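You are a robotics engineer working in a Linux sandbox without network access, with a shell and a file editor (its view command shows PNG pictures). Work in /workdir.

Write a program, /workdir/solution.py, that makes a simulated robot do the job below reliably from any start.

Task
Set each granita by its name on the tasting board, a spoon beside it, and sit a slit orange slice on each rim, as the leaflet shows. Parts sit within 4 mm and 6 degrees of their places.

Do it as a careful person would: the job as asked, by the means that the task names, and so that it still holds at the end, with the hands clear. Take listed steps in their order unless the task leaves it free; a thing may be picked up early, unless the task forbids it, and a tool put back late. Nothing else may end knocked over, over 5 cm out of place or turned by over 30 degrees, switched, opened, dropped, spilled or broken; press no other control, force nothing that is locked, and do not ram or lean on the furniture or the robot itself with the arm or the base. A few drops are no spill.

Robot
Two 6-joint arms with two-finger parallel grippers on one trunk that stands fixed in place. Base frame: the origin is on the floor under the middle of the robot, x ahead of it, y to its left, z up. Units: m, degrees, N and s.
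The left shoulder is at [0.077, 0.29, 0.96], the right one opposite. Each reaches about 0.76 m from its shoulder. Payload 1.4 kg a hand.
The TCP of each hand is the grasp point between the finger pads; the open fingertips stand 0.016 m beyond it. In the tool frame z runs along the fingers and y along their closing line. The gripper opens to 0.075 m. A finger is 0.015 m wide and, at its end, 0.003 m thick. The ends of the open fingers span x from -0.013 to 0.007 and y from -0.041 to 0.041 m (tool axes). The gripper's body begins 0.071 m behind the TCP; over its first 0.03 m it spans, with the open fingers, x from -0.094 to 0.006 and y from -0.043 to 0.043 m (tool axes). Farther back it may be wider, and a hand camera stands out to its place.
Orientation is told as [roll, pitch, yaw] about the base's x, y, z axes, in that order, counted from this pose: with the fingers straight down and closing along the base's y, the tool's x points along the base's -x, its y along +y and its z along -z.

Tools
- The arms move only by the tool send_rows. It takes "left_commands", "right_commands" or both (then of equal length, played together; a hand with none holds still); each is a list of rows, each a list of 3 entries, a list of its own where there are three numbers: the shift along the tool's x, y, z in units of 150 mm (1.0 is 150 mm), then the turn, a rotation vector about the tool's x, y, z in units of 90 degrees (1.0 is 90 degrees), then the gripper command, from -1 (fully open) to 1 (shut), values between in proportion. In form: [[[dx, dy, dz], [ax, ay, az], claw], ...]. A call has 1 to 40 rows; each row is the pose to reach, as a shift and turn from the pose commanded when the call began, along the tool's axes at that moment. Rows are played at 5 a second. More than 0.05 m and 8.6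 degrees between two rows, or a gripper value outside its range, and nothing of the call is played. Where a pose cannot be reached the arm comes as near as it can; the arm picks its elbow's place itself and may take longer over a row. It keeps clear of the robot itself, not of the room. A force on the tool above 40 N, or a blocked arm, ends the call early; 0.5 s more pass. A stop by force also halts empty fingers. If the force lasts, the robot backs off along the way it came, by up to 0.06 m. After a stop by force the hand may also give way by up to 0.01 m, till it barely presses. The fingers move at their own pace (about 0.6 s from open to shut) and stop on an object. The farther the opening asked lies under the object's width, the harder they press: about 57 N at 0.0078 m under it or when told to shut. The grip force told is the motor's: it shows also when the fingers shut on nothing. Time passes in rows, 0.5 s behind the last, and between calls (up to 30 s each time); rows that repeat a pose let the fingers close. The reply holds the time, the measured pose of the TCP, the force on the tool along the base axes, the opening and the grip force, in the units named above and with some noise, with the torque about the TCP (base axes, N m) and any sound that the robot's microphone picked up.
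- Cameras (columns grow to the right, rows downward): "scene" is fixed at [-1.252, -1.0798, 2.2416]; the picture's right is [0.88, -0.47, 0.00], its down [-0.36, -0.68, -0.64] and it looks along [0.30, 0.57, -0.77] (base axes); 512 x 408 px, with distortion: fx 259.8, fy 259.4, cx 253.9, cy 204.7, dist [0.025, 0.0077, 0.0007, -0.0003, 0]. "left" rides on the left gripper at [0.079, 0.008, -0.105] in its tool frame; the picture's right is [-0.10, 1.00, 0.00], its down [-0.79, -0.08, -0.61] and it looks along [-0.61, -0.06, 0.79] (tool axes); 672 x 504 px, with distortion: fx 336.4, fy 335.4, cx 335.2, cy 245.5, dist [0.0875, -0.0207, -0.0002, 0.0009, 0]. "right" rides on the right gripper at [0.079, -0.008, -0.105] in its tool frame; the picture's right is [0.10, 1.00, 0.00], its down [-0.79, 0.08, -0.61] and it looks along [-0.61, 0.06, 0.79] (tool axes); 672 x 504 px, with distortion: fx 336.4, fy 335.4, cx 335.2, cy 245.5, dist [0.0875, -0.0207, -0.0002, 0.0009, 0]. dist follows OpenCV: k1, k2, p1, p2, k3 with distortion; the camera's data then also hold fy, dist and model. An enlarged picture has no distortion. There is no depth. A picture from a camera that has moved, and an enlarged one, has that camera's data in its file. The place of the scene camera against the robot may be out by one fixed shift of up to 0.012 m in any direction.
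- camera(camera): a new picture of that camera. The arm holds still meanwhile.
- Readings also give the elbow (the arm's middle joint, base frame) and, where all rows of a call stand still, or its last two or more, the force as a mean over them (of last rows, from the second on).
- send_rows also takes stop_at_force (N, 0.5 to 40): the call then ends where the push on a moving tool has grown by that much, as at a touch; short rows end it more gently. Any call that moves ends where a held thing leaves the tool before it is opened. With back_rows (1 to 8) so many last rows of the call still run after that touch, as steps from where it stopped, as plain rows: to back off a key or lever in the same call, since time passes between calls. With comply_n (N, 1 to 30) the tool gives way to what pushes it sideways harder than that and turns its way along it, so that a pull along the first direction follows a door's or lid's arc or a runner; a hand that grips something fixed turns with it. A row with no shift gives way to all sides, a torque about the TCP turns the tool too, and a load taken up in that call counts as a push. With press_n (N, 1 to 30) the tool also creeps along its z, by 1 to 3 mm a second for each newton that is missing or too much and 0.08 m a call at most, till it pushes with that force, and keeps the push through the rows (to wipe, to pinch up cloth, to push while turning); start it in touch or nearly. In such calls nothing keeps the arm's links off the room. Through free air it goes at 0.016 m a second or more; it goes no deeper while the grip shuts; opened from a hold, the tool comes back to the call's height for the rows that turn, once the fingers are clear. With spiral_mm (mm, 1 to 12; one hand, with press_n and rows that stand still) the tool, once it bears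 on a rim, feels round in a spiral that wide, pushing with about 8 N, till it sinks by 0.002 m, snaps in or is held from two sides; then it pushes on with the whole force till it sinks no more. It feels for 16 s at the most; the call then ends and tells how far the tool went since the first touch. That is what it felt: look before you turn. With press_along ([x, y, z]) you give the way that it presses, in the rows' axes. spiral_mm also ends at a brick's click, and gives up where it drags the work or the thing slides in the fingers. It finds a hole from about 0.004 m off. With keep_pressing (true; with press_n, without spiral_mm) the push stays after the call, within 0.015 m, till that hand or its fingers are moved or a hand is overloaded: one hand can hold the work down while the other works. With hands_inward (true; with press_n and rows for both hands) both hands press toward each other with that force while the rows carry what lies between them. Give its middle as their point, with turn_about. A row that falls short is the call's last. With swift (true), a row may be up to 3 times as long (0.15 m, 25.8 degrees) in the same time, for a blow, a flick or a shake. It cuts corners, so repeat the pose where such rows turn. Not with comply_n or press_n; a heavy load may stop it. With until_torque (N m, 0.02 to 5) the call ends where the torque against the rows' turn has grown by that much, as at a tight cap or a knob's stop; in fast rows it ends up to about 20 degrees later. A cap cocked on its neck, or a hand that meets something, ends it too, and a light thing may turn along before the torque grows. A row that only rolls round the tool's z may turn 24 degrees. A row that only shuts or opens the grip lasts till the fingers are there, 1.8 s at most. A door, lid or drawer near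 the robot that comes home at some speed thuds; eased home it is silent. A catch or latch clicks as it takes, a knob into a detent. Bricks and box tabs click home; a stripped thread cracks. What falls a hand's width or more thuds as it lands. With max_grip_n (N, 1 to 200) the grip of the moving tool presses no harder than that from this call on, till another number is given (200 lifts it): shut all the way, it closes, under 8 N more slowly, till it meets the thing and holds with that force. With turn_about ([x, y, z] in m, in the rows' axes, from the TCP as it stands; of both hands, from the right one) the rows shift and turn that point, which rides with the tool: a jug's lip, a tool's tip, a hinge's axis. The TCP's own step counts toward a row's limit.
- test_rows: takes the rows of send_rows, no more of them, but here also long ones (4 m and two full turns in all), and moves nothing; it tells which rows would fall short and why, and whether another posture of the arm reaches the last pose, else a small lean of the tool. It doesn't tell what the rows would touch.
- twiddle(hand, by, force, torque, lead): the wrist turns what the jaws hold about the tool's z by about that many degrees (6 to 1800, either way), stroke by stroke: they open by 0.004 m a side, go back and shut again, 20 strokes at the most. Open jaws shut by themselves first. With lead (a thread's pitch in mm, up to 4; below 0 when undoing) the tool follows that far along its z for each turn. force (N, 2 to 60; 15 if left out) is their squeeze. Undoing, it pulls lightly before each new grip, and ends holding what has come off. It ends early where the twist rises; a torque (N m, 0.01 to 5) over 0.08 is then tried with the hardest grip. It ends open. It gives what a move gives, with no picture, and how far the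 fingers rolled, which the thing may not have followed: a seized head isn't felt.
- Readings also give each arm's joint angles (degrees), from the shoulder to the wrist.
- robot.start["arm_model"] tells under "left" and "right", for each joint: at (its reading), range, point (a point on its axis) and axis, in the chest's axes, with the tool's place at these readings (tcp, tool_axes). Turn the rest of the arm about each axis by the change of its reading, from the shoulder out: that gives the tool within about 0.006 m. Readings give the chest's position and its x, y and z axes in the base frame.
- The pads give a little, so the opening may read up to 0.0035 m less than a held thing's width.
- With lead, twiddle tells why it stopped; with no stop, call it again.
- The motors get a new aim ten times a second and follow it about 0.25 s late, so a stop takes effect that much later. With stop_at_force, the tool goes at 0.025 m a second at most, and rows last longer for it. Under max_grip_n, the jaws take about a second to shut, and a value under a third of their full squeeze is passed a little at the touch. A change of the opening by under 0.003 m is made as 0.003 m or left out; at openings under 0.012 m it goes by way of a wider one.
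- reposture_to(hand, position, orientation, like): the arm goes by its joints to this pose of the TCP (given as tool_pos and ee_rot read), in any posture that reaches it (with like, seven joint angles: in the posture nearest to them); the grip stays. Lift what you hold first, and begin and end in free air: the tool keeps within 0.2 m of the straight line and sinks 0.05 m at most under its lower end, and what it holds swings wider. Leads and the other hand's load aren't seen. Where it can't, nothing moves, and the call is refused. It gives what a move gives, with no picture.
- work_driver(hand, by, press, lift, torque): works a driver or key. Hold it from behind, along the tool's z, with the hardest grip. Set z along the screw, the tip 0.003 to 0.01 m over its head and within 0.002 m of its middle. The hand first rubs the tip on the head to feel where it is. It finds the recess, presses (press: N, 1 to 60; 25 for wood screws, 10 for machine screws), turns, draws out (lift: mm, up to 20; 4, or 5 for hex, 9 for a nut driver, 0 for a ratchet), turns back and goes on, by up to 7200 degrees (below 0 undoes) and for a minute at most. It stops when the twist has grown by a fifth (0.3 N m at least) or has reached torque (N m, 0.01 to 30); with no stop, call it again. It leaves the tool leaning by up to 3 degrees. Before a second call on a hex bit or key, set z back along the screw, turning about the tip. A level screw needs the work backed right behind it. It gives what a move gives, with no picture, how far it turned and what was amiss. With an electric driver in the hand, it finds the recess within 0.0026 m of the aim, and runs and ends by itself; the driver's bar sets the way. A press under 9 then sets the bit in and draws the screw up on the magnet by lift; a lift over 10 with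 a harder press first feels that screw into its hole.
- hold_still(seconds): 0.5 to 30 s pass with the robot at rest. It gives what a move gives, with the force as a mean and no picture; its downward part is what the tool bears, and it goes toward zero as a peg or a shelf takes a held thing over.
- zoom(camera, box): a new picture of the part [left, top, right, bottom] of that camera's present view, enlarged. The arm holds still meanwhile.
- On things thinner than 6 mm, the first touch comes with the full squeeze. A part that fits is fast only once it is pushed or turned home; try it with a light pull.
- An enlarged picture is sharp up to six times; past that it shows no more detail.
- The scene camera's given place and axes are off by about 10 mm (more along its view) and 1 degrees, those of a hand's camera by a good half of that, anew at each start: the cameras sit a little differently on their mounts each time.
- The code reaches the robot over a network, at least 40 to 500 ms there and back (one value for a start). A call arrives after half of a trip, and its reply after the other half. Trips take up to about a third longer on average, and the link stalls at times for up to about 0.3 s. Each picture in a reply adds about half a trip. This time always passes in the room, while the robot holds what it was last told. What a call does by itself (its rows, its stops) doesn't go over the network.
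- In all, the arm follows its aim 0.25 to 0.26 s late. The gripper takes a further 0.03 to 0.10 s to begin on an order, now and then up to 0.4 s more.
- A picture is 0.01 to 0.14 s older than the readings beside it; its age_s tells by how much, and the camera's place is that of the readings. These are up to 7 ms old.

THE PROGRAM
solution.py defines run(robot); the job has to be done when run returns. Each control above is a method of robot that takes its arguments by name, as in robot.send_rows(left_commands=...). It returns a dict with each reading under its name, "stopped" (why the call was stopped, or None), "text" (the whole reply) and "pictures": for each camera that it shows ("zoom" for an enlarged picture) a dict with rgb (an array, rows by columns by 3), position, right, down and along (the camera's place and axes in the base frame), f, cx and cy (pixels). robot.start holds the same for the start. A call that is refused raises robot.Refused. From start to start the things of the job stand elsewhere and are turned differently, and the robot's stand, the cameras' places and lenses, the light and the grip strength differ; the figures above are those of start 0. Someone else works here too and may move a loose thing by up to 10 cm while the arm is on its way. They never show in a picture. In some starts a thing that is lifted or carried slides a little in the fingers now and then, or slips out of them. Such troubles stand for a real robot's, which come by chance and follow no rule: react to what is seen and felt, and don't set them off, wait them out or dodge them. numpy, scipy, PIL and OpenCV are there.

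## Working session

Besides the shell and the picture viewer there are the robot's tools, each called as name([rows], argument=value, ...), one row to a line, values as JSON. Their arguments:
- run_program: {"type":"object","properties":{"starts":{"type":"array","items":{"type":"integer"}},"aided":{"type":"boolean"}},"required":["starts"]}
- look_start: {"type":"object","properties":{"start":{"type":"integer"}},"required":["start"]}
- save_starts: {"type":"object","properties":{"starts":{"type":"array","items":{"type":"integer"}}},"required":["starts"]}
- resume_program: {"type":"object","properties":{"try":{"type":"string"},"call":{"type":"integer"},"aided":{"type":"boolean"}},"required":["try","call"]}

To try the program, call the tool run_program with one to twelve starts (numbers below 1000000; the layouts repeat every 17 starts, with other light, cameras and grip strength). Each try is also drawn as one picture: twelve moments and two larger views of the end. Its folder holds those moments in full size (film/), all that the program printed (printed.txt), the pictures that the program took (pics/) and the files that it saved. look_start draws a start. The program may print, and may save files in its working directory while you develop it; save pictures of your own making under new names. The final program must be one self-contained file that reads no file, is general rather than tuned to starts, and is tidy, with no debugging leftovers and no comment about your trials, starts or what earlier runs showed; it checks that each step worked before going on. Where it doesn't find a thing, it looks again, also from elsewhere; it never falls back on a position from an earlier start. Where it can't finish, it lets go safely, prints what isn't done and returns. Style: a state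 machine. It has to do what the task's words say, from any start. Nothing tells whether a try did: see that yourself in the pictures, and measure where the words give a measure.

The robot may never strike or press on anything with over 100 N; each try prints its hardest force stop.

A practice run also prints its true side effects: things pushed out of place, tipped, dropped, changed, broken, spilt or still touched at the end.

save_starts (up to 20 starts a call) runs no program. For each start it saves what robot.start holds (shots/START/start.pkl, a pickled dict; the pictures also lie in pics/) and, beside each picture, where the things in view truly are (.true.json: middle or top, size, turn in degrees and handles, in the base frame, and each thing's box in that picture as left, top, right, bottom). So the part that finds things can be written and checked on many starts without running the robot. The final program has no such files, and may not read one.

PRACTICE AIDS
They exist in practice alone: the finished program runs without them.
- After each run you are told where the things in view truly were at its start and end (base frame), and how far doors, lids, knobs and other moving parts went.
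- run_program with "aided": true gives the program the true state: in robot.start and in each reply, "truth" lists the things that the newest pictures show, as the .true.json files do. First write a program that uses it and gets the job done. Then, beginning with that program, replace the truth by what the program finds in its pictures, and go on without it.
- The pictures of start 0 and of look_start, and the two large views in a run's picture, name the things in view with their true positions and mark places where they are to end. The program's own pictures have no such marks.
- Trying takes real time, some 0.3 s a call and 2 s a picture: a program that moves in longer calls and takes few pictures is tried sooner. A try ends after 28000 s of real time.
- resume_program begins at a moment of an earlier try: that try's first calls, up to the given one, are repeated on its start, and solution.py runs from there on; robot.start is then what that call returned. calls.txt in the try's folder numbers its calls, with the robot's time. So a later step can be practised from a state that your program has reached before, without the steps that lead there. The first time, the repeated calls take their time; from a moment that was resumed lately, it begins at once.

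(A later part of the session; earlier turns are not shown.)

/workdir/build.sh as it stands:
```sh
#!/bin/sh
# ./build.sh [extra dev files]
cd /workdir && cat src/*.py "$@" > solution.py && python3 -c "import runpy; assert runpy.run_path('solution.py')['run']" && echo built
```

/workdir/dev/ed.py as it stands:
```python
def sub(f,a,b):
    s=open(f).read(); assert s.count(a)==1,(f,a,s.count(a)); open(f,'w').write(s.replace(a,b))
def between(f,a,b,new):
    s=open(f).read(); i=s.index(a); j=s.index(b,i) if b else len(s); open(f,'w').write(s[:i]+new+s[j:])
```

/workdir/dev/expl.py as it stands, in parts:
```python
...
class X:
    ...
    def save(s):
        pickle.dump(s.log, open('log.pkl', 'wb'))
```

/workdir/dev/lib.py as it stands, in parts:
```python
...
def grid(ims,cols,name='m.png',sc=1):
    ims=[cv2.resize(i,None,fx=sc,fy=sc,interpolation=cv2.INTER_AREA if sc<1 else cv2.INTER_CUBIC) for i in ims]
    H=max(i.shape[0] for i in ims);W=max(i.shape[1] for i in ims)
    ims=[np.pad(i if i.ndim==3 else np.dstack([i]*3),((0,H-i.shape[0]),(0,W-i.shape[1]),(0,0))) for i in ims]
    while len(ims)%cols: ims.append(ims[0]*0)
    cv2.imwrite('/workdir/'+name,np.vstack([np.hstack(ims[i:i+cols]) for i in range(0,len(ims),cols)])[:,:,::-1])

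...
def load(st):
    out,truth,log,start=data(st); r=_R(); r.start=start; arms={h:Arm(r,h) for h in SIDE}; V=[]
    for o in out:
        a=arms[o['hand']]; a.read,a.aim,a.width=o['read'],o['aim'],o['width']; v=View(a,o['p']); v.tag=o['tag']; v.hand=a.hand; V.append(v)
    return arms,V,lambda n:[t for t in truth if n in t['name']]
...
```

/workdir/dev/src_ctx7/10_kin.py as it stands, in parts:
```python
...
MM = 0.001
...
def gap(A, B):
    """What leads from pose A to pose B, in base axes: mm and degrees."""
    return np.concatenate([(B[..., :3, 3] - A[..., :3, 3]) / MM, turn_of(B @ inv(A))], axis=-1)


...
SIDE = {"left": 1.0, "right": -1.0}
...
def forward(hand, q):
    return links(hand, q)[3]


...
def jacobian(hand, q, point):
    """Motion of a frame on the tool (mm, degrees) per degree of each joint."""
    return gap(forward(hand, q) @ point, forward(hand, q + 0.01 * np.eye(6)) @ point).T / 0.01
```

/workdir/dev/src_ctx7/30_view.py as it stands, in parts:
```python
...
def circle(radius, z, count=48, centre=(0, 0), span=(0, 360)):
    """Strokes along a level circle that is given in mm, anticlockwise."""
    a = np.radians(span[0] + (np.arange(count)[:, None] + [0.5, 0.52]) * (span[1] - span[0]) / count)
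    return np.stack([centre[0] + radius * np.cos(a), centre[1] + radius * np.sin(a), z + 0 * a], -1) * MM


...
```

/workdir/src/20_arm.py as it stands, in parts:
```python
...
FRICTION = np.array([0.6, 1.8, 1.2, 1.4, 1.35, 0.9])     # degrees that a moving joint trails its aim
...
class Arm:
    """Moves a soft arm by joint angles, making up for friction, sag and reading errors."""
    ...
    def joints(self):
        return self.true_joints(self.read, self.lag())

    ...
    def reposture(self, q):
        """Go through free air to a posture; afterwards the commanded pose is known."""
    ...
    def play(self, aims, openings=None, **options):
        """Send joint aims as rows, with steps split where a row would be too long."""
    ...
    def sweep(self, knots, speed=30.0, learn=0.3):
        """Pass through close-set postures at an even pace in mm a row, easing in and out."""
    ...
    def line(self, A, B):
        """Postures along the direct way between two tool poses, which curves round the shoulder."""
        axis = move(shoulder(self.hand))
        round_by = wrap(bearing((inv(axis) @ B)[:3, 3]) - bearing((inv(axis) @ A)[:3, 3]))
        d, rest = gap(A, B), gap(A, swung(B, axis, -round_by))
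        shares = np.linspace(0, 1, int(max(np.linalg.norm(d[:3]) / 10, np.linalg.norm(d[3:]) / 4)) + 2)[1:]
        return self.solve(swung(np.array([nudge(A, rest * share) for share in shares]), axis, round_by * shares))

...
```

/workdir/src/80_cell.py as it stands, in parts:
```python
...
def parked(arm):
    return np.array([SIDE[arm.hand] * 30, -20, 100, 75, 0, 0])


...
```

```bash
cd /workdir && cat > dev/t1.py <<'E'
exec(open('/workdir/dev/lib.py').read())
np.set_printoptions(precision=1)
R=[]
for f in sorted(glob.glob('runs/01[678]_start*/log.pkl')):
    L=pickle.load(open(f,'rb'))
    for m in L['moves']:
        if m['n']<=8 and m['learn']>0.5:
            e=gap(forward(m['hand'],m['goal']),forward(m['hand'],m['after']))
            R.append([int(f.split('start')[1].split('/')[0]),m['n'],m['weight'],*m['goal'],*e[:3],m['hand']=='left','put slice' in m['tag']])
R=np.array(R); np.save('dev/R.npy',R)
for name,sel in (('settle',R[:,1]==2),('glide',R[:,1]>2)):
  for w in (0,1):
    print(name,'load',w)
    for lo,hi in ((20,32),(32,38),(38,44),(44,52),(52,60),(60,70),(70,90),(90,180)):
        r=R[sel&(R[:,5]>=lo)&(R[:,5]<hi)&((R[:,2]>1)==w)]
        if len(r): print('  elbow',lo,hi,len(r),'z mean %.1f rms %.1f p95 %.1f'%(r[:,11].mean(),np.sqrt((r[:,11]**2).mean()),np.percentile(abs(r[:,11]),95)),'xy rms %.1f'%np.sqrt((r[:,9:11]**2).sum(1).mean()))
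for st in np.unique(R[:,0]):
    s=''
    for h in (1,0):
        r=R[(R[:,0]==st)&(R[:,5]<55)&(R[:,12]==h)&(R[:,1]==2)]
        s+=' %d:%.1f'%(len(r),np.sqrt((r[:,11]**2).mean())) if len(r)>5 else ' -'
    print(int(st),s,end=' | ')
E
python3 dev/t1.py
```

```text
settle load 0
  elbow 20 32 58 z mean 0.8 rms 7.3 p95 16.9 xy rms 2.5
  elbow 32 38 102 z mean -0.7 rms 7.7 p95 17.3 xy rms 2.1
  elbow 38 44 423 z mean 0.3 rms 5.5 p95 10.5 xy rms 2.4
  elbow 44 52 1656 z mean 0.0 rms 4.0 p95 8.1 xy rms 2.2
  elbow 52 60 819 z mean -0.3 rms 2.9 p95 5.8 xy rms 1.9
  elbow 60 70 565 z mean -0.2 rms 2.5 p95 5.3 xy rms 2.1
  elbow 70 90 485 z mean -0.4 rms 1.7 p95 3.5 xy rms 1.5
  elbow 90 180 770 z mean -0.2 rms 1.8 p95 4.2 xy rms 1.5
settle load 1
  elbow 20 32 28 z mean -2.4 rms 5.9 p95 10.3 xy rms 1.9
  elbow 32 38 35 z mean 0.8 rms 5.6 p95 10.5 xy rms 2.1
  elbow 38 44 87 z mean 1.1 rms 6.7 p95 12.8 xy rms 2.4
  elbow 44 52 131 z mean -1.0 rms 4.4 p95 9.2 xy rms 1.5
  elbow 52 60 124 z mean -0.2 rms 2.7 p95 5.9 xy rms 1.5
  elbow 60 70 256 z mean 0.0 rms 2.1 p95 4.0 xy rms 1.4
  elbow 70 90 171 z mean 0.1 rms 1.4 p95 2.9 xy rms 1.2
  elbow 90 180 132 z mean -0.2 rms 1.5 p95 2.8 xy rms 1.0
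glide load 0
  elbow 20 32 20 z mean 1.6 rms 7.3 p95 16.5 xy rms 2.2
  elbow 32 38 47 z mean -1.2 rms 5.9 p95 12.0 xy rms 2.5
  elbow 38 44 164 z mean -0.9 rms 5.0 p95 9.0 xy rms 2.7
  elbow 44 52 677 z mean -1.2 rms 4.2 p95 8.0 xy rms 2.4
  elbow 52 60 384 z mean -1.1 rms 3.5 p95 7.0 xy rms 2.5
  elbow 60 70 282 z mean -1.4 rms 3.7 p95 7.0 xy rms 2.6
  elbow 70 90 296 z mean -1.3 rms 2.5 p95 5.1 xy rms 1.8
  elbow 90 180 699 z mean -0.8 rms 1.8 p95 3.5 xy rms 1.8
glide load 1
  elbow 20 32 9 z mean -6.1 rms 7.8 p95 13.7 xy rms 4.0
  elbow 32 38 12 z mean -0.7 rms 6.7 p95 13.5 xy rms 2.0
  elbow 38 44 29 z mean -1.9 rms 6.1 p95 10.9 xy rms 2.4
  elbow 44 52 64 z mean -3.1 rms 4.6 p95 8.0 xy rms 1.9
  elbow 52 60 43 z mean -1.1 rms 4.2 p95 6.8 xy rms 1.5
  elbow 60 70 79 z mean -0.4 rms 3.4 p95 6.4 xy rms 2.0
  elbow 70 90 76 z mean -1.2 rms 2.7 p95 5.3 xy rms 1.5
  elbow 90 180 96 z mean -2.1 rms 3.1 p95 6.1 xy rms 1.9
34  97:3.5 64:4.8 | 35  25:2.6 58:4.2 | 37  102:2.9 119:2.8 | 44  44:3.2 178:5.7 | 51  132:3.4 32:4.2 | 52  - 11:7.7 | 53  46:4.1 40:3.7 | 54  70:2.9 83:2.5 | 55  189:4.2 32:7.0 | 56  29:2.9 124:5.2 | 57  112:6.9 48:5.1 | 58  117:5.0 19:2.1 | 59  33:2.7 52:3.0 | 60  95:5.7 88:3.8 | 61  66:4.1 103:5.5 | 62  99:3.6 134:6.2 | 63  80:2.6 41:2.7 | 64  55:3.3 28:4.8 | 65  71:9.8 35:3.2 | 66  124:3.4 63:3.7 | 
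```

```bash
cd /workdir && cat > dev/t1.py <<'E'
exec(open('/workdir/dev/lib.py').read())
np.set_printoptions(precision=2)
D=[];C=[]
for f in sorted(glob.glob('runs/01[678]_start*/log.pkl')):
    L=pickle.load(open(f,'rb')); last={}
    views={o['call']:o for o in L['views']}
    for m in L['moves']:
        p=last.get(m['hand']); last[m['hand']]=m
        o=views.get(m['call']+1)
        if o and o['hand']==m['hand'] and m['n']<8: C.append([m['goal'][2],*(o['read']-m['read'])])
        if p and p['call']==m['call']-1: D.append(dict(m,st=int(f.split('start')[1].split('/')[0]),aim0=p['aim'],read0=p['read'],way0=p['way'],n0=p['n']))
pickle.dump(D,open('dev/D.pkl','wb')); C=np.array(C)
print('creep',C[C[:,0]<50,1:].std(0),C[C[:,0]>60,1:].std(0))
S=[m for m in D if m['n']==2 and m['goal'][2]<56 and m['weight']<1]
g=np.array([m['goal']-m['before'] for m in S]); d=np.array([m['after']-m['before'] for m in S]); w0=np.array([m['way0'] for m in S])
im=np.full((900,1350,3),255,np.uint8)
for j in range(6):
    b=abs(g[:,j])>.04; print(j,'busy',b.sum(),'miss along way %.2f sd %.2f'%(((d-g)[b,j]*np.sign(g[b,j])).mean(),(d-g)[b,j].std()),'idle mean %.2f sd %.2f'%(d[~b,j].mean(),d[~b,j].std()))
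    o=np.array([225+450*(j%3),225+450*(j//3)])
    for a in ((1,0),(0,1),(1,-1)): cv2.line(im,tuple((o-np.multiply(a,220)).tolist()),tuple((o+np.multiply(a,220)).tolist()),(180,180,180))
    for x,y,w in zip(g[:,j],d[:,j],w0[:,j]):
        if max(abs(x),abs(y))<2.2: cv2.circle(im,(int(o[0]+100*x),int(o[1]-100*y)),1,(255,0,0) if x*w<0 else (0,0,255),-1)
grid([im],1)
E
python3 dev/t1.py
```

```text
creep [0.03 0.05 0.08 0.05 0.04 0.04] [0.04 0.05 0.06 0.05 0.04 0.04]
0 busy 253 miss along way -0.07 sd 0.19 idle mean 0.00 sd 0.06
1 busy 642 miss along way -0.07 sd 0.37 idle mean 0.01 sd 0.24
2 busy 1691 miss along way 0.03 sd 0.76 idle mean -0.00 sd 0.38
3 busy 1859 miss along way -0.05 sd 0.61 idle mean -0.03 sd 0.32
4 busy 1752 miss along way -0.07 sd 0.30 idle mean -0.01 sd 0.10
5 busy 1283 miss along way -0.03 sd 0.25 idle mean 0.00 sd 0.07
```

View /workdir/m.png

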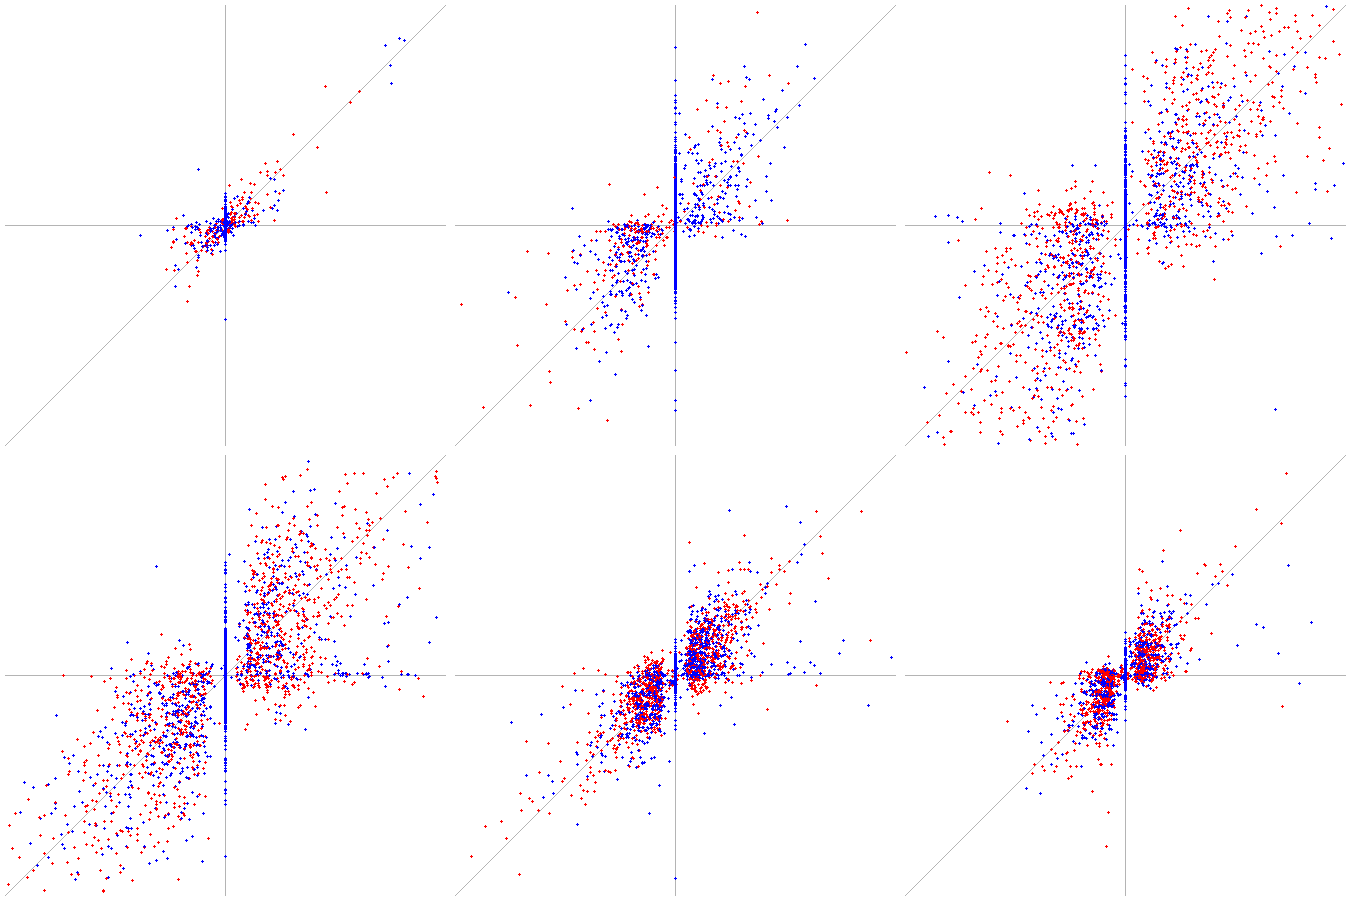

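```bash
cd /workdir && cat > dev/t2.py <<'E'
exec(open('/workdir/dev/lib.py').read())
D=pickle.load(open('dev/D.pkl','rb'))
for lo,hi in ((20,42),(42,50),(50,60),(60,80),(80,150)):
    S=[(p,m) for p,m in zip(D,D[1:]) if m['n']<=8 and lo<m['goal'][2]<hi and m['weight']<1 and p['call']==m['call']-1 and p['hand']==m['hand']]
    def res(m):
        d=m['read']-m['read0']; return np.where(abs(d)>.25,m['aim']-m['read']-np.sign(d)*FRICTION,np.nan)
    E=np.array([res(m) for p,m in S]); E0=np.array([res(p) for p,m in S]); A=np.array([m['aim']-m['aim0'] for p,m in S]); W=np.array([np.sign(m['read']-m['read0']) for p,m in S])
    print('elbow',lo,hi,len(S),'sd',np.nanstd(E,0),'sd of change',np.nanstd(E-E0,0))
    for j in (1,3):
        ok=~np.isnan(E[:,2]+E[:,j]); print('   corr e2,e%d'%j,'%.2f'%np.corrcoef(E[ok,2],E[ok,j])[0,1],'slope %.2f'%np.polyfit(E[ok,2],E[ok,j],1)[0],end='')
    ok=~np.isnan(E[:,2]+E0[:,2]); X=np.c_[A,E0[:,2],W[:,2],np.ones(len(A))][ok]; c=np.linalg.lstsq(X,E[ok,2],rcond=None)[0]; print('\n   fit',c,'res %.2f'%(E[ok,2]-X@c).std())
E
python3 dev/t2.py
```

```text
elbow 20 42 371 sd [0.31 1.95 1.78 1.24 0.37 0.43] sd of change [0.16 3.36 1.77 1.43 0.57 0.52]
   corr e2,e1 -0.29 slope -0.35   corr e2,e3 -0.83 slope -0.58
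   fit [ 0.26  0.02  0.04 -0.08  0.07  0.03  0.62 -1.23  0.13] res 1.12
elbow 42 50 1365 sd [0.35 1.43 1.14 1.09 0.57 0.71] sd of change [0.49 2.82 1.29 0.96 0.68 0.49]
   corr e2,e1 -0.05 slope -0.06   corr e2,e3 -0.74 slope -0.72
   fit [ 0.09 -0.02 -0.01 -0.1   0.02 -0.02  0.64 -0.84  0.08] res 0.80
elbow 50 60 1247 sd [0.3  1.26 0.98 1.11 0.63 0.74] sd of change [0.5  2.3  1.03 0.94 0.71 0.5 ]
   corr e2,e1 -0.09 slope -0.12   corr e2,e3 -0.56 slope -0.67
   fit [-0.   -0.03 -0.03 -0.07 -0.01  0.09  0.67 -0.63  0.03] res 0.69
elbow 60 80 773 sd [0.26 0.62 0.86 0.76 0.39 0.52] sd of change [0.36 0.94 0.68 0.71 0.57 0.34]
   corr e2,e1 -0.30 slope -0.26   corr e2,e3 -0.47 slope -0.45
   fit [-0.07 -0.   -0.11 -0.11  0.02 -0.04  0.79 -0.28  0.13] res 0.51
elbow 80 150 873 sd [0.37 0.31 0.43 0.45 0.54 0.49] sd of change [0.45 0.43 0.56 0.56 0.63 0.38]
   corr e2,e1 -0.26 slope -0.19   corr e2,e3 -0.30 slope -0.37
   fit [-0.17 -0.06 -0.03 -0.02  0.01  0.01  0.4  -0.23 -0.06] res 0.29
```

```bash
cd /workdir && cp -r src dev/src_ctx8 && cat > dev/exp9.py <<'E'

import pickle
def run(robot):
    arms=[Arm(robot,h) for h in SIDE]; arms[0].partner,arms[1].partner=arms[::-1]; a=arms[0]; out=[]; tag=['']; rng=np.random.default_rng(1)
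    old=a.finish
    def fin(r,aim):
        try: old(r,aim)
        finally: out.append(dict(tag=tag[0],aim=a.aim.copy(),read=a.read.copy(),r={k:v for k,v in r.items() if k!='pictures'}))
    a.finish=fin
    try:
        a.reposture(parked(a)); a.sweep(np.linspace(a.joints(),[0,20,60,40,0,0],8)); a.sweep(np.linspace(a.joints(),[0,52,40,5,0,0],8)); a.play([a.read.copy()]*2)
        tag[0]='A'
        for k in range(8): a.play([a.aim]*2)
        tag[0]='B'
        for k in range(8): a.play([a.aim+rng.normal(size=6)*.01]*3)
        tag[0]='C'; c=a.aim.copy()
        for k in range(30): a.play([c+rng.uniform(-.5,.5,6)*FRICTION]*3)
        for j,s in ((2,.3),(3,.3),(1,.35)):
            tag[0]='D%d'%j; c=a.read.copy()
            for k in [*range(0,9),*range(9,-9,-1),*range(-9,1)]: a.play([c+k*s*np.eye(6)[j]]*3)
    finally: pickle.dump(out,open('log.pkl','wb'))
E
./build.sh dev/exp9.py
```

```text
built
```

run_program(starts=[65], aided=true)

```text
start 65: the program ran to its end; ended at 214 s after 161 calls; force stops 0; side effects: none; picture: runs/019_start65/film.png
truly, at the start (base frame, m): tasting board middle [0.64, -0.145, 0.759], turned -87.0 degrees; tasting spoon middle [0.454, -0.121, 0.768], turned -178.0 degrees; passion fruit granita middle [0.477, -0.418, 0.803], turned -81.0 degrees; slit orange slice middle [0.508, 0.056, 0.781], turned 83.0 degrees; tasting spoon middle [0.455, -0.161, 0.768], turned -178.0 degrees; raspberry granita middle [0.689, 0.309, 0.803], turned -9.0 degrees; slit orange slice middle [0.503, 0.02, 0.781], turned 83.0 degrees; tasting spoon middle [0.457, -0.201, 0.768], turned -178.0 degrees; mint granita middle [0.756, -0.535, 0.803], turned -167.0 degrees; slit orange slice middle [0.499, -0.016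, 0.781], turned 83.0 degrees; tasting spoon middle [0.459, -0.241, 0.768], turned -178.0 degrees; coffee granita middle [0.491, 0.21, 0.803], turned 98.0 degrees; slit orange slice middle [0.494, -0.051, 0.781], turned 83.0 degrees; garnish rail middle [0.501, 0.004, 0.767], turned -97.0 degrees; spoon rest middle [0.456, -0.181, 0.757], turned -88.0 degrees
truly, at the end (base frame, m): tasting board middle [0.64, -0.145, 0.759], turned -87.0 degrees; tasting spoon middle [0.454, -0.121, 0.768], turned -178.0 degrees; passion fruit granita middle [0.477, -0.418, 0.803], turned -81.0 degrees; slit orange slice middle [0.508, 0.056, 0.781], turned 83.0 degrees; tasting spoon middle [0.455, -0.161, 0.768], turned -178.0 degrees; raspberry granita middle [0.689, 0.309, 0.803], turned -9.0 degrees; slit orange slice middle [0.503, 0.02, 0.781], turned 83.0 degrees; tasting spoon middle [0.457, -0.201, 0.768], turned -178.0 degrees; mint granita middle [0.756, -0.535, 0.803], turned -167.0 degrees; slit orange slice middle [0.499, -0.016, 0.781], turned 83.0 degrees; tasting spoon middle [0.459, -0.241, 0.768], turned -178.0 degrees; coffee granita middle [0.491, 0.21, 0.803], turned 98.0 degrees; slit orange slice middle [0.494, -0.051, 0.781], turned 83.0 degrees; label middle [0.531, 0.525, 0.826], turned -90.0 degrees; label feeder middle [0.557, 0.525, 0.787], turned -90.0 degrees; spoon rest middle [0.456, -0.181, 0.757], turned -88.0 degrees
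```

```bash
cd /workdir && cat > dev/t3.py <<'E'
exec(open('/workdir/dev/lib.py').read())
O=pickle.load(open('runs/019_start65/log.pkl','rb'))
for o in O:
    J=jacobian('left',o['read'],np.eye(4)); o['tau']=-(J[:3].T*MM*57.3@o['r']['left_contact_force']+J[3:].T@o['r']['left_torque'])
if __name__=='__main__':
  for k,o in enumerate(O):
    if o['tag'] in ('A','B','D2') or o['tag']=='C' and k<32: print(o['tag'],(o['aim']-o['read'])[1:4].round(1),o['read'][1:4].round(1),o['tau'][1:4].round(2))
E
python3 dev/t3.py | sed 's/  */ /g; s/\[ /[/g' | paste - -
```

```text
A [-0.2 0.6 -0.4] [52.4 38.7 6.1] [0.09 0.33 0.29]	A [-0.2 0.6 -0.4] [52.4 38.7 6.1] [0.63 0.81 0.6 ]
A [-0.2 0.6 -0.4] [52.4 38.7 6.1] [0.25 0.41 0.32]	A [-0.2 0.6 -0.4] [52.4 38.7 6.1] [0.13 0.37 0.33]
A [-0.2 0.6 -0.5] [52.4 38.7 6.1] [0.97 0.9 0.56]	A [-0.2 0.6 -0.5] [52.4 38.7 6.1] [0.11 0.38 0.34]
A [-0.2 0.6 -0.5] [52.4 38.7 6.1] [0.79 0.76 0.47]	A [-0.2 0.6 -0.5] [52.4 38.7 6.1] [0.2 0.44 0.38]
B [-0.2 0.6 -0.5] [52.4 38.7 6.1] [0.46 0.68 0.51]	B [-0.2 0.6 -0.5] [52.4 38.7 6.1] [0.77 0.88 0.6 ]
B [-0.2 0.6 -0.5] [52.4 38.7 6.1] [0.7 0.8 0.55]	B [-0.2 0.6 -0.5] [52.4 38.7 6.1] [0.2 0.54 0.48]
B [-0.2 0.5 -0.5] [52.4 38.8 6.1] [0.46 0.6 0.44]	B [-0.2 0.4 -0.4] [52.3 38.9 6. ] [0.24 0.22 0.12]
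B [-0.2 0.4 -0.4] [52.3 38.9 6. ] [0.22 0.29 0.21]	B [-0.2 0.4 -0.3] [52.3 38.9 6. ] [0.14 0.19 0.15]
C [0.1 0.8 -0.8] [52.4 38.8 6. ] [0.81 0.67 0.36]	C [0.5 0.7 0.3] [52.3 39.1 5.9] [-0.17 -0.46 -0.4 ]
C [0.2 0.4 0.2] [52.2 39.2 5.9] [-0.77 -1.07 -0.78]	C [0.3 1. -0.9] [52.4 38.9 6.1] [0.3 0.13 0.01]
C [0.1 -0.3 -0.1] [52.2 39.1 6. ] [-0.87 -1.35 -1.05]	C [-0. 0.4 -0.2] [52.4 38.6 6.2] [1.29 1.44 0.98]
C [0.4 -0.1 -0.5] [52.3 39. 6. ] [-0.22 -0.65 -0.58]	C [0.1 0.2 -0.4] [51.9 38.5 5.7] [-1.63 -2.26 -1.7 ]
C [-0.5 0.1 -0.2] [52.4 39.5 6.1] [0.12 -0.19 -0.24]	C [0.4 -0.6 -0.3] [52.3 39.7 6. ] [-1.17 -1.61 -1.2 ]
C [-0.4 -0.2 -0.5] [52.1 39. 5.8] [-1.43 -1.73 -1.23]	C [-0.5 0.9 -0.3] [52.4 38.3 6.2] [0.63 1.22 1.01]
D2 [0. -0.2 0.2] [52.2 39.5 5.4] [-0.35 -0.97 -0.86]	D2 [-0. 0.1 0.1] [52.3 39.5 5.5] [-0.04 -0.56 -0.55]
D2 [-0.3 0.9 -0.1] [52.5 39. 5.7] [1.13 1.48 1.07]	D2 [-0.4 -0.4 -0.2] [52.6 40.6 5.8] [0.05 0.23 0.19]
D2 [-0.2 -0.4 -0.1] [52.5 40.9 5.7] [-0.07 -0.63 -0.6 ]	D2 [-0.5 0.4 -0.3] [52.7 40.4 5.9] [0.73 1.18 0.9 ]
D2 [-0.4 0.4 -0.1] [52.6 40.7 5.7] [0.29 0.05 -0.05]	D2 [-0.5 -0.3 -0.2] [52.8 41.7 5.8] [-0.26 -0.15 -0.06]
D2 [-0.6 -0.2 -0.3] [52.9 41.9 5.9] [0.55 0.59 0.38]	D2 [-0.7 -0.2 -0.3] [52.9 42.2 5.9] [-0.44 -0.04 0.09]
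D2 [-0.6 -0.7 -0.2] [52.8 42.4 5.8] [-0.84 -0.81 -0.5 ]	D2 [-0.5 -0.4 -0.2] [52.7 41.8 5.8] [-0.69 -0.41 -0.18]
D2 [-0.6 0.2 -0.2] [52.8 40.9 5.8] [-0.4 -0.22 -0.07]	D2 [-0.4 -0.3 -0.1] [52.7 41.1 5.7] [0.37 0.33 0.19]
D2 [-0.2 -1. 0.1] [52.5 41.5 5.5] [-1.31 -1.9 -1.4 ]	D2 [-0.1 -1.2 0.2] [52.4 41.4 5.4] [-0.74 -1.45 -1.18]
D2 [-0.3 -1. 0. ] [52.5 40.9 5.6] [-0.17 -0.15 -0.09]	D2 [-0.2 -1.3 0.2] [52.4 40.9 5.4] [-0.96 -1.23 -0.88]
D2 [0.1 -0.6 0.4] [52.2 39.9 5.2] [-1.17 -1.7 -1.27]	D2 [0.2 -0.8 0.5] [52.1 39.8 5.1] [-0.96 -1.72 -1.37]
D2 [0.2 -0.8 0.5] [52.1 39.5 5.1] [-2.22 -2.45 -1.65]	D2 [0.2 -0.6 0.5] [52. 39. 5.1] [-0.9 -1.44 -1.11]
D2 [0.3 0.5 0.2] [51.9 37.6 5.4] [0.76 0.43 0.15]	D2 [0.5 0.4 0.1] [51.8 37.4 5.5] [0.33 -0.3 -0.44]
D2 [0.4 0.6 -0.1] [51.9 36.9 5.7] [0.75 0.56 0.3 ]	D2 [0.7 -0.3 0.2] [51.6 37.5 5.4] [-1.07 -1.85 -1.52]
D2 [0.8 -0.2 0.3] [51.4 37.1 5.3] [-0.57 -1.8 -1.64]	D2 [0.6 -0.1 0.1] [51.6 36.7 5.5] [-0.45 -0.94 -0.8 ]
D2 [0.6 0.2 0.1] [51.6 36.7 5.5] [-0.35 -0.73 -0.62]	D2 [0.5 0.3 0.1] [51.7 36.9 5.5] [0.06 -0.54 -0.59]
D2 [0.3 0.7 -0.2] [52. 36.8 5.8] [0.99 0.94 0.61]	D2 [0.2 0.9 -0.2] [52. 36.9 5.8] [0.97 1.06 0.73]
D2 [0. 0.7 -0.4] [52.2 37.4 6. ] [1.09 1.3 0.94]	D2 [-0.1 0.2 -0.6] [52.3 38.2 6.2] [1.19 1.55 1.12]
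D2 [0. -0.2 -0.3] [52.2 38.9 5.9] [0.3 0.12 0.01]	D2 [-0.1 -0.3 -0.4] [52.4 39.3 6. ] [0.22 0.4 0.3 ]
D2 [-0.1 -0.2 -0.3] [52.3 39.5 5.9] [-0.2 -0.34 -0.27]	
```

```bash
cd /workdir && python3 - <<'E'
exec(open('dev/ed.py').read())
between('dev/exp9.py',"        tag[0]='A'","    finally: pickle","""        c=a.aim.copy(); E=np.eye(6)
        for name,d,n in (('elbow.3x3',.3*E[2],3),('elbow.3x1',.3*E[2],1),('elbow.3x10',.3*E[2],10),('elbow.08',.08*E[2],3),('swing.2',.2*E[0],3),('wrist.3',.3*E[3],3)):
            tag[0]=name
            for k in range(14): a.play([c+d*(1-k%2)]*n)
        tag[0]='ramp10'
        for k in range(14): a.play(np.linspace(a.aim,c+.3*E[2]*(1-k%2),11)[1:])
        tag[0]='repost'
        for k in range(14): a.reposture(c+.3*E[2]*(1-k%2))
        tag[0]='repost2'
        for k in [*range(0,9),*range(9,-9,-1)]: a.reposture(c+.3*k*E[2])
""")
E
./build.sh dev/exp9.py
```

```text
built
```

run_program(starts=[65], aided=true)

```text
start 65: the program ran to its end; ended at 210 s after 143 calls; force stops 0; side effects: none; picture: runs/020_start65/film.png
truly, at the start (base frame, m): tasting board middle [0.64, -0.145, 0.759], turned -87.0 degrees; tasting spoon middle [0.454, -0.121, 0.768], turned -178.0 degrees; passion fruit granita middle [0.477, -0.418, 0.803], turned -81.0 degrees; slit orange slice middle [0.508, 0.056, 0.781], turned 83.0 degrees; tasting spoon middle [0.455, -0.161, 0.768], turned -178.0 degrees; raspberry granita middle [0.689, 0.309, 0.803], turned -9.0 degrees; slit orange slice middle [0.503, 0.02, 0.781], turned 83.0 degrees; tasting spoon middle [0.457, -0.201, 0.768], turned -178.0 degrees; mint granita middle [0.756, -0.535, 0.803], turned -167.0 degrees; slit orange slice middle [0.499, -0.016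, 0.781], turned 83.0 degrees; tasting spoon middle [0.459, -0.241, 0.768], turned -178.0 degrees; coffee granita middle [0.491, 0.21, 0.803], turned 98.0 degrees; slit orange slice middle [0.494, -0.051, 0.781], turned 83.0 degrees; garnish rail middle [0.501, 0.004, 0.767], turned -97.0 degrees; spoon rest middle [0.456, -0.181, 0.757], turned -88.0 degrees
truly, at the end (base frame, m): tasting board middle [0.64, -0.145, 0.759], turned -87.0 degrees; tasting spoon middle [0.454, -0.121, 0.768], turned -178.0 degrees; passion fruit granita middle [0.477, -0.418, 0.803], turned -81.0 degrees; slit orange slice middle [0.508, 0.056, 0.781], turned 83.0 degrees; tasting spoon middle [0.455, -0.161, 0.768], turned -178.0 degrees; raspberry granita middle [0.689, 0.309, 0.803], turned -9.0 degrees; slit orange slice middle [0.503, 0.02, 0.781], turned 83.0 degrees; tasting spoon middle [0.457, -0.201, 0.768], turned -178.0 degrees; mint granita middle [0.756, -0.535, 0.803], turned -167.0 degrees; slit orange slice middle [0.499, -0.016, 0.781], turned 83.0 degrees; tasting spoon middle [0.459, -0.241, 0.768], turned -178.0 degrees; coffee granita middle [0.491, 0.21, 0.803], turned 98.0 degrees; slit orange slice middle [0.494, -0.051, 0.781], turned 83.0 degrees; label middle [0.531, 0.525, 0.826], turned -90.0 degrees; spoon rest middle [0.456, -0.181, 0.757], turned -88.0 degrees; label feeder middle [0.557, 0.525, 0.787], turned -90.0 degrees
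```

```bash
cd /workdir && cat > dev/t3.py <<'E'
exec(open('/workdir/dev/lib.py').read())
O=pickle.load(open(f'runs/{sys.argv[1]}/log.pkl','rb'))
for o in O:
    J=jacobian('left',o['read'],np.eye(4)); o['tau']=-(J[:3].T*MM*57.3@o['r']['left_contact_force']+J[3:].T@o['r']['left_torque'])
for tag,g in itertools.groupby(O,lambda o:o['tag']):
    g=list(g)
    if tag: print(tag,'dt %.1f'%np.diff([o['r']['time'] for o in g]).mean()); print('  lag2',np.array([(o['aim']-o['read'])[2] for o in g]).round(1)); print('  tau2',np.array([o['tau'][2] for o in g]).round(1))
E
python3 dev/t3.py 020_start65 | sed 's/  */ /g; s/\[ /[/g'
```

```text
elbow.3x3 dt 1.3
 lag2 [0.4 -0.2 0. -0.6 0.3 -0.7 0.2 -0.6 -0.5 -1.3 -0.3 -1.2 -0.2 -1.3]
 tau2 [1.2 -0.4 -0. -2. 1.2 -1.9 0.6 -2. 1.2 -2.3 1.1 -1.8 1.6 -1.9]
elbow.3x1 dt 0.9
 lag2 [-0.4 -1.3 -0.7 -0.2 0.4 0.5 0.2 0.1 0.1 -0.4 0.1 0.1 0.1 0. ]
 tau2 [0.3 -2.4 -0.6 -1.7 -0.1 -1.2 -0.1 0.1 -1.1 -0.9 -0.5 0.7 -0.8 0.3]
elbow.3x10 dt 2.7
 lag2 [0.3 0.2 0.3 0.3 0.4 -0.2 0.5 -0.1 0.3 -0.4 0.2 -0.6 0.2 -0.6]
 tau2 [-0.4 0.4 -0.7 0.6 0.9 -0.4 1.7 0.6 1. -0.8 1.4 -1.2 1.4 -1.1]
elbow.08 dt 1.3
 lag2 [-0.6 -0.6 -0.3 -0.3 -0.2 -0.6 -0.2 -0.4 0.3 0. 0.1 -0.1 -0. -0.3]
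 tau2 [-1.4 -1.8 -0.5 -0.9 -1.1 -2.1 -1.2 -1.5 0.9 0.2 0.4 -0.6 -0.5 -1.1]
swing.2 dt 1.3
 lag2 [-0.1 -0.1 -0.1 -0.1 0. -0.4 -0.2 0.1 -0.1 -0.3 -0.1 -0.2 -0.1 0. ]
 tau2 [-0.8 0.3 -0.2 -0.2 0.1 -2. -1.4 -0.3 -1.4 -1.3 -1.1 -1.8 -1.3 -0.9]
wrist.3 dt 1.3
 lag2 [0.4 0.2 0.2 0.2 0.3 0.2 0.4 0.2 0.5 0.5 0.2 -0.5 0.1 -0.4]
 tau2 [0.8 -0.8 -0.4 -0.7 0.1 -0.5 0.7 -0.6 1.2 1.1 1.4 -1.6 0.5 -0.8]
ramp10 dt 2.7
 lag2 [0.3 -0.3 0.4 0. 0.4 -0.6 0.5 -0.3 0.1 -0.5 0.5 -0.3 0.3 -0.3]
 tau2 [0.8 -0.8 1.3 -0. 1.5 -1.7 1.6 -0.3 -0.5 -1.4 1.6 -0.9 0.7 -0.2]
repost dt 0.9
 lag2 [0.5 -0.4 0.4 -0.6 0.3 -0.6 0.3 -0.5 0.3 -0.6 0.3 -0.6 0.3 -0.6]
 tau2 [1.2 -1. 1.3 -1.1 1.2 -1.1 1.3 -0.9 1.4 -1.4 1.4 -1. 1.2 -1.3]
repost2 dt 0.9
 lag2 [-0.6 0.2 0.2 0.5 -0.1 -0.2 0. -0.1 0. 0.7 -0.1 -0.5 -0.4 -0.5 -0.7 -0.6 -0.3 -0.3 -0.2 -0.8 -1.1 -1.2 -0.9 -1. -0.8 -0.1 0. ]
 tau2 [-1.1 0.8 -0.6 1.4 1.7 -0.1 1.8 0.2 -0.7 1.3 -0.9 -1.1 -1.8 -0.7 -2.4 -0.2 -1.1 -1.4 0.5 -1.7 -2. -1.3 -1.7 -1. -1.8 -1. -0.2]
```

```bash
cd /workdir && cat > dev/t4.py <<'E'
exec(open('/workdir/dev/lib.py').read())
O=pickle.load(open(f'runs/020_start65/log.pkl','rb')); c=O[4]['aim']-[0,0,.3,0,0,0]; T0=forward('left',c)
for k,o in enumerate(O):
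    if 112<=k<128 or 8<=k<12 or 40<=k<44: print(o['tag'][-4:],(o['aim']-c)[2].round(1),(o['read']-c)[1:4].round(2),gap(T0,forward('left',o['read']))[[0,2,4]].round(1),o['r']['left_contact_force'][::2],o['r']['left_torque'][1])
print(O[113]['r']['text'][:300]); print([k for k in O[9]['r']])
E
python3 dev/t4.py | sed 's/  */ /g; s/\[ /[/g'
```

```text
.3x3 0.3 [0.35 -0.01 0.56] [0.1 -6.3 0.9] [4.4, 2.4] 0.08
.3x3 0.0 [0.04 0.66 0.22] [-0.5 -6.9 0.9] [-8.7, -3.6] -0.01
.3x3 0.3 [0.3 0.08 0.47] [0.1 -6.2 0.9] [1.4, 1.4] 0.08
.3x3 0.0 [0.04 0.59 0.26] [-0.5 -6.4 0.9] [-8.1, -3.7] -0.02
3x10 0.3 [0.31 -0.04 0.35] [0.3 -4.7 0.6] [3.4, 2.0] 0.05
3x10 0.0 [0.11 0.35 0.15] [-0.1 -4.9 0.6] [-2.7, -1.5] -0.02
3x10 0.3 [0.4 0.05 0.44] [0.4 -7. 0.9] [8.0, 2.6] 0.09
3x10 0.0 [0.14 0.58 0.16] [-0.1 -7.2 0.9] [-3.7, -2.3] 0.01
post 0.3 [0.34 -0.01 0.36] [0.3 -5.4 0.7] [7.8, 2.7] 0.04
post 0.0 [0.05 0.6 0.08] [-0.2 -5.9 0.7] [-5.6, -1.8] -0.01
post 0.3 [0.34 -0.01 0.36] [0.3 -5.4 0.7] [7.0, 2.2] 0.06
post 0.0 [0.05 0.6 0.08] [-0.2 -5.9 0.7] [-5.5, -2.3] 0.01
ost2 0.0 [0.05 0.59 0.06] [-0.2 -5.7 0.7] [-5.4, -2.1] -0.04
ost2 0.3 [0.32 0.08 0.26] [0.4 -5.5 0.7] [5.7, 1.6] 0.07
ost2 0.6 [0.16 0.4 0.17] [0. -6. 0.7] [-2.5, -1.2] -0.01
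ost2 0.9 [0.54 0.38 0.45] [0.5 -11.5 1.4] [9.4, 2.6] 0.1
ost2 1.2 [0.63 1.29 0.47] [0.2 -20.2 2.4] [9.4, 2.9] 0.09
ost2 1.5 [0.48 1.75 0.34] [-0.3 -21.7 2.6] [1.4, -0.2] 0.02
ost2 1.8 [0.71 1.78 0.47] [-0. -25.3 3. ] [8.7, 3.3] 0.12
ost2 2.1 [0.55 2.17 0.34] [-0.5 -26.1 3.1] [2.7, 0.2] 0.04
ost2 2.4 [0.5 2.38 0.27] [-0.6 -27. 3.2] [-1.0, -1.4] 0.01
ost2 2.7 [0.69 1.98 0.47] [-0.2 -26.7 3.1] [9.2, 1.9] 0.06
ost2 2.4 [0.47 2.45 0.25] [-0.7 -27.1 3.2] [-2.4, -1.6] -0.01
ost2 2.1 [0.39 2.58 0.18] [-0.8 -27. 3.2] [-5.0, -1.8] 0.01
time: 183.2
left_tool_pos: [0.7678, 0.2977, 1.0961]
left_ee_rot: [-1.5, -82.1, 1.1]
left_contact_force: [-5.6, -0.2, -1.8]
left_torque: [-0.01, -0.01, -0.02]
left_gripper_width: 0.075
left_finger_force: 0.0
left_joint angles: [0.1, 52.2, 0.0, 39.9, 5.7, 89.7, 0.2]
left_elbow: [0.2891, 0.3001, 1.122]
['stopped', 'text', 'time', 'left_tool_pos', 'left_ee_rot', 'left_contact_force', 'left_mean force', 'left_torque', 'left_gripper_width', 'left_finger_force', 'left_joint angles', 'left_elbow', 'right_tool_pos', 'right_ee_rot', 'right_contact_force', 'right_mean force', 'right_torque', 'right_gripper_width', 'right_finger_force', 'right_joint angles', 'right_elbow', "left joints allow a turn about the tool's z of", 'chest position', 'chest axes', 'truth']
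```

```bash
cd /workdir && cat > dev/t4.py <<'E'
exec(open('/workdir/dev/lib.py').read())
O=[o for o in pickle.load(open(f'runs/019_start65/log.pkl','rb')) if o['tag']=='C']
A=np.diff([o['aim'] for o in O],axis=0); R=np.diff([o['read'] for o in O],axis=0)
M=np.linalg.lstsq(A,R,rcond=None)[0]; print(M.T); print(R.std(0),(R-A@M).std(0)); print(np.linalg.svd(R[:,1:4])[1:])
O=pickle.load(open(f'runs/019_start65/log.pkl','rb'))
for tag in ('D2','D3','D1'):
    G=[o for o in O if o['tag']==tag]; c=G[0]['aim']; T0=forward('left',c)
    print(tag); print(' aim z',np.array([gap(T0,forward('left',o['aim']))[2] for o in G]).round().astype(int)); print(' got z',np.array([gap(T0,forward('left',o['read']))[2] for o in G]).round().astype(int))
    if tag!='D2':
      for j in (1,2,3): print(' q',j,np.array([10*(o['read']-c)[j] for o in G]).round().astype(int))
E
python3 dev/t4.py | sed 's/  */ /g; s/\[ /[/g'
```

```text
[[0.52 0.01 0.01 0. 0.01 -0.03]
 [0.02 -0.02 0.22 0.01 -0.05 0.23]
 [0.39 0.29 -0.11 0.11 0.15 -0.08]
 [0.12 -0.1 0.18 0.02 -0.08 0.24]
 [-0.12 -0.01 0.02 0.04 0.15 0.01]
 [-0.04 -0.01 -0.03 -0.03 0.01 0.07]]
[0.15 0.21 0.51 0.21 0.12 0.04] [0.05 0.15 0.43 0.13 0.07 0.03]
(array([2.79, 1.47, 0.38]), array([[0.14, -0.97, 0.2 ],
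 [0.71, 0.24, 0.66],
 [0.69, -0.05, -0.73]]))
D2
 aim z [0 -3 -5 -8 -10 -13 -15 -18 -20 -23 -20 -18 -15 -13 -10 -8 -5 -3 0 3 5 8 10 13 15 18 20 23 20 18 15 13 10 8 5 3 0]
 got z [-1 -1 -1 -16 -16 -16 -17 -27 -30 -33 -33 -27 -21 -21 -21 -19 -16 -15 -3 0 2 8 19 22 24 24 29 30 30 27 23 22 15 6 2 -3 -4]
D3
 aim z [0 -1 -2 -4 -5 -6 -7 -8 -10 -11 -10 -8 -7 -6 -5 -4 -2 -1 0 1 2 4 5 6 7 9 10 11 10 9 7 6 5 4 2 1 0]
 got z [0 -10 -10 -10 -10 -5 -4 -4 -7 -7 -7 -7 -7 -7 -6 -7 -6 -5 -4 -2 -2 -2 0 0 3 2 3 4 6 4 5 4 4 4 3 -2 -2]
 q 1 [1 4 1 3 1 -1 3 2 0 1 1 0 0 0 2 0 3 -1 0 2 1 0 3 1 3 0 1 1 3 1 3 1 3 1 0 2 1]
 q 2 [-1 4 11 7 11 4 -4 -3 3 -1 1 2 2 2 -3 2 -4 3 -1 -4 -3 -1 -3 1 -3 4 2 -1 -5 3 -2 2 -2 2 4 6 8]
 q 3 [1 3 0 2 0 6 10 10 13 15 14 14 14 13 16 13 15 11 12 10 9 7 -3 -6 -9 -12 -12 -12 -14 -18 -16 -17 -16 -17 -15 -13 -13]
D1
 aim z [0 -4 -8 -13 -17 -21 -25 -30 -34 -38 -34 -30 -25 -21 -17 -13 -8 -4 0 4 8 13 17 21 25 29 34 38 34 29 25 21 17 13 8 4 0]
 got z [0 -3 -3 -4 -5 -7 -7 -7 -16 -16 -16 -16 -15 -17 -16 -16 -16 -15 -15 -14 -12 -13 -13 -5 -5 -4 3 4 5 5 5 5 4 4 4 4 1]
 q 1 [2 2 4 3 3 5 9 9 13 15 14 14 15 16 15 14 15 16 13 13 13 14 13 5 3 3 -2 -3 -8 -10 -11 -9 -10 -12 -9 -9 -8]
 q 2 [-3 1 -2 0 1 3 -4 -4 2 -2 2 2 -3 -2 -2 -1 -2 -5 0 -1 -4 -6 -5 -4 0 0 -3 -1 2 7 8 4 8 11 7 7 11]
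 q 3 [0 0 1 0 0 -5 -2 -2 -5 -3 -5 -5 -2 -2 -1 -2 -1 0 -2 -1 0 3 2 4 3 2 4 3 6 3 3 4 3 1 3 3 0]
```

```bash
cd /workdir && cat > dev/t4.py <<'E'
exec(open('/workdir/dev/lib.py').read())
O=[o for r in ('019','020') for o in pickle.load(open(f'runs/{r}_start65/log.pkl','rb')) if o['tag']]
X=np.array([[*(o['aim']-o['read'])[1:4],1] for o in O]); Y=np.array([[*o['r']['left_contact_force'][::2],o['r']['left_torque'][1]] for o in O])
M=np.linalg.lstsq(X,Y,rcond=None)[0]; print(M.T,Y.std(0),(Y-X@M).std(0))
for tag in ('D2','D3','D1'):
    G=[o for o in O if o['tag']==tag]; print(tag)
    for j in (0,2): print(' F',np.array([o['r']['left_contact_force'][j] for o in G]).round().astype(int))
    print(' mean Fx',np.array([o['r'].get('left_mean force',[0])[0] for o in G]).round().astype(int))
    print(' M',np.array([100*o['r']['left_torque'][1] for o in G]).round().astype(int))
print([(o['r']['left_contact_force'][0],o['r']['left_mean force'][0]) for o in O if o['tag']=='elbow.3x10'])
E
python3 dev/t4.py | sed 's/  */ /g; s/\[ /[/g'
```

```text
[[-4.11 5. -2.01 -1.23]
 [-0.58 2.44 -0.81 -0.4 ]
 [-0.01 0.01 -0.09 -0. ]] [5.48 2.09 0.05] [3.71 1.51 0.04]
D2
 F [-6 -4 6 2 -5 6 -1 0 2 2 -2 1 0 1 -8 -8 0 -5 -8 -9 -8 -7 -1 -5 0 -10 -13 -6 -4 -5 2 4 5 6 -1 2 -2]
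 F [-2 -1 3 0 -1 2 0 0 1 0 -2 -1 0 1 -3 -2 0 -2 -3 -3 -5 -3 1 -1 1 -4 -4 -2 -2 -1 2 2 3 3 0 1 -1]
 mean Fx [-5 -1 6 4 -3 4 -2 4 6 6 -4 -4 -4 0 -7 -7 -2 -6 -8 -9 -9 -8 -4 -9 -3 -10 -12 -5 -5 0 4 3 5 6 1 4 -1]
 M [-2 -2 8 7 -2 7 0 2 2 6 0 6 0 3 -5 1 0 -3 -6 -5 -5 -5 0 -3 1 -1 -9 -3 -5 -1 1 4 2 12 1 8 1]
D3
 F [0 8 -8 1 -6 -9 6 4 -7 0 -3 -6 -6 -7 5 -5 7 -10 -3 4 1 -2 7 -1 8 -7 -3 -1 8 -3 6 -2 6 -2 -4 1 -3]
 F [0 3 -3 1 -3 -3 3 2 -3 0 -2 -2 -2 -2 2 -2 3 -3 0 2 0 0 2 -1 3 -3 -1 -1 4 -1 3 -1 2 -1 -2 0 -2]
 mean Fx [-1 6 -6 3 -6 -8 4 4 -6 0 -3 -5 -6 -5 2 -4 6 -8 -3 5 2 -2 5 -2 7 -6 -2 -5 6 -1 6 -1 6 -2 -1 4 -3]
 M [-2 11 -3 1 -6 -13 -2 -4 -15 -5 -7 -7 -8 -2 7 -1 13 -1 5 13 11 13 10 4 14 1 6 9 13 3 11 -1 3 -10 -12 -3 -11]
D1
 F [2 0 5 3 1 -14 1 0 -10 -3 -10 -10 0 3 3 -2 1 7 -2 -1 2 13 10 13 5 4 10 6 14 4 1 8 1 -7 4 3 2]
 F [1 1 3 2 2 -3 2 1 -2 0 -2 -3 0 1 0 -1 -1 2 -2 -1 -1 3 0 3 -1 -2 1 0 3 0 -2 2 0 -3 1 2 0]
 mean Fx [1 2 5 3 1 -12 0 -1 -8 -3 -10 -8 -1 4 -1 -3 1 6 -1 0 -2 13 8 12 5 4 8 5 14 4 2 8 3 -4 3 2 3]
 M [-1 -1 10 6 2 -10 -1 4 -6 -2 -8 -9 -1 2 0 -6 -3 4 -6 -4 -4 4 0 9 0 -2 2 -1 13 8 1 10 5 1 11 7 6]
[(-2.1, -1.27), (3.4, 2.97), (-1.8, -2.09), (5.6, 3.71), (4.8, 4.19), (-3.2, -2.86), (6.7, 7.23), (2.2, 2.75), (3.4, 3.77), (-2.7, -3.41), (8.0, 7.5), (-3.7, -3.19), (5.5, 6.05), (-3.6, -3.87)]
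```

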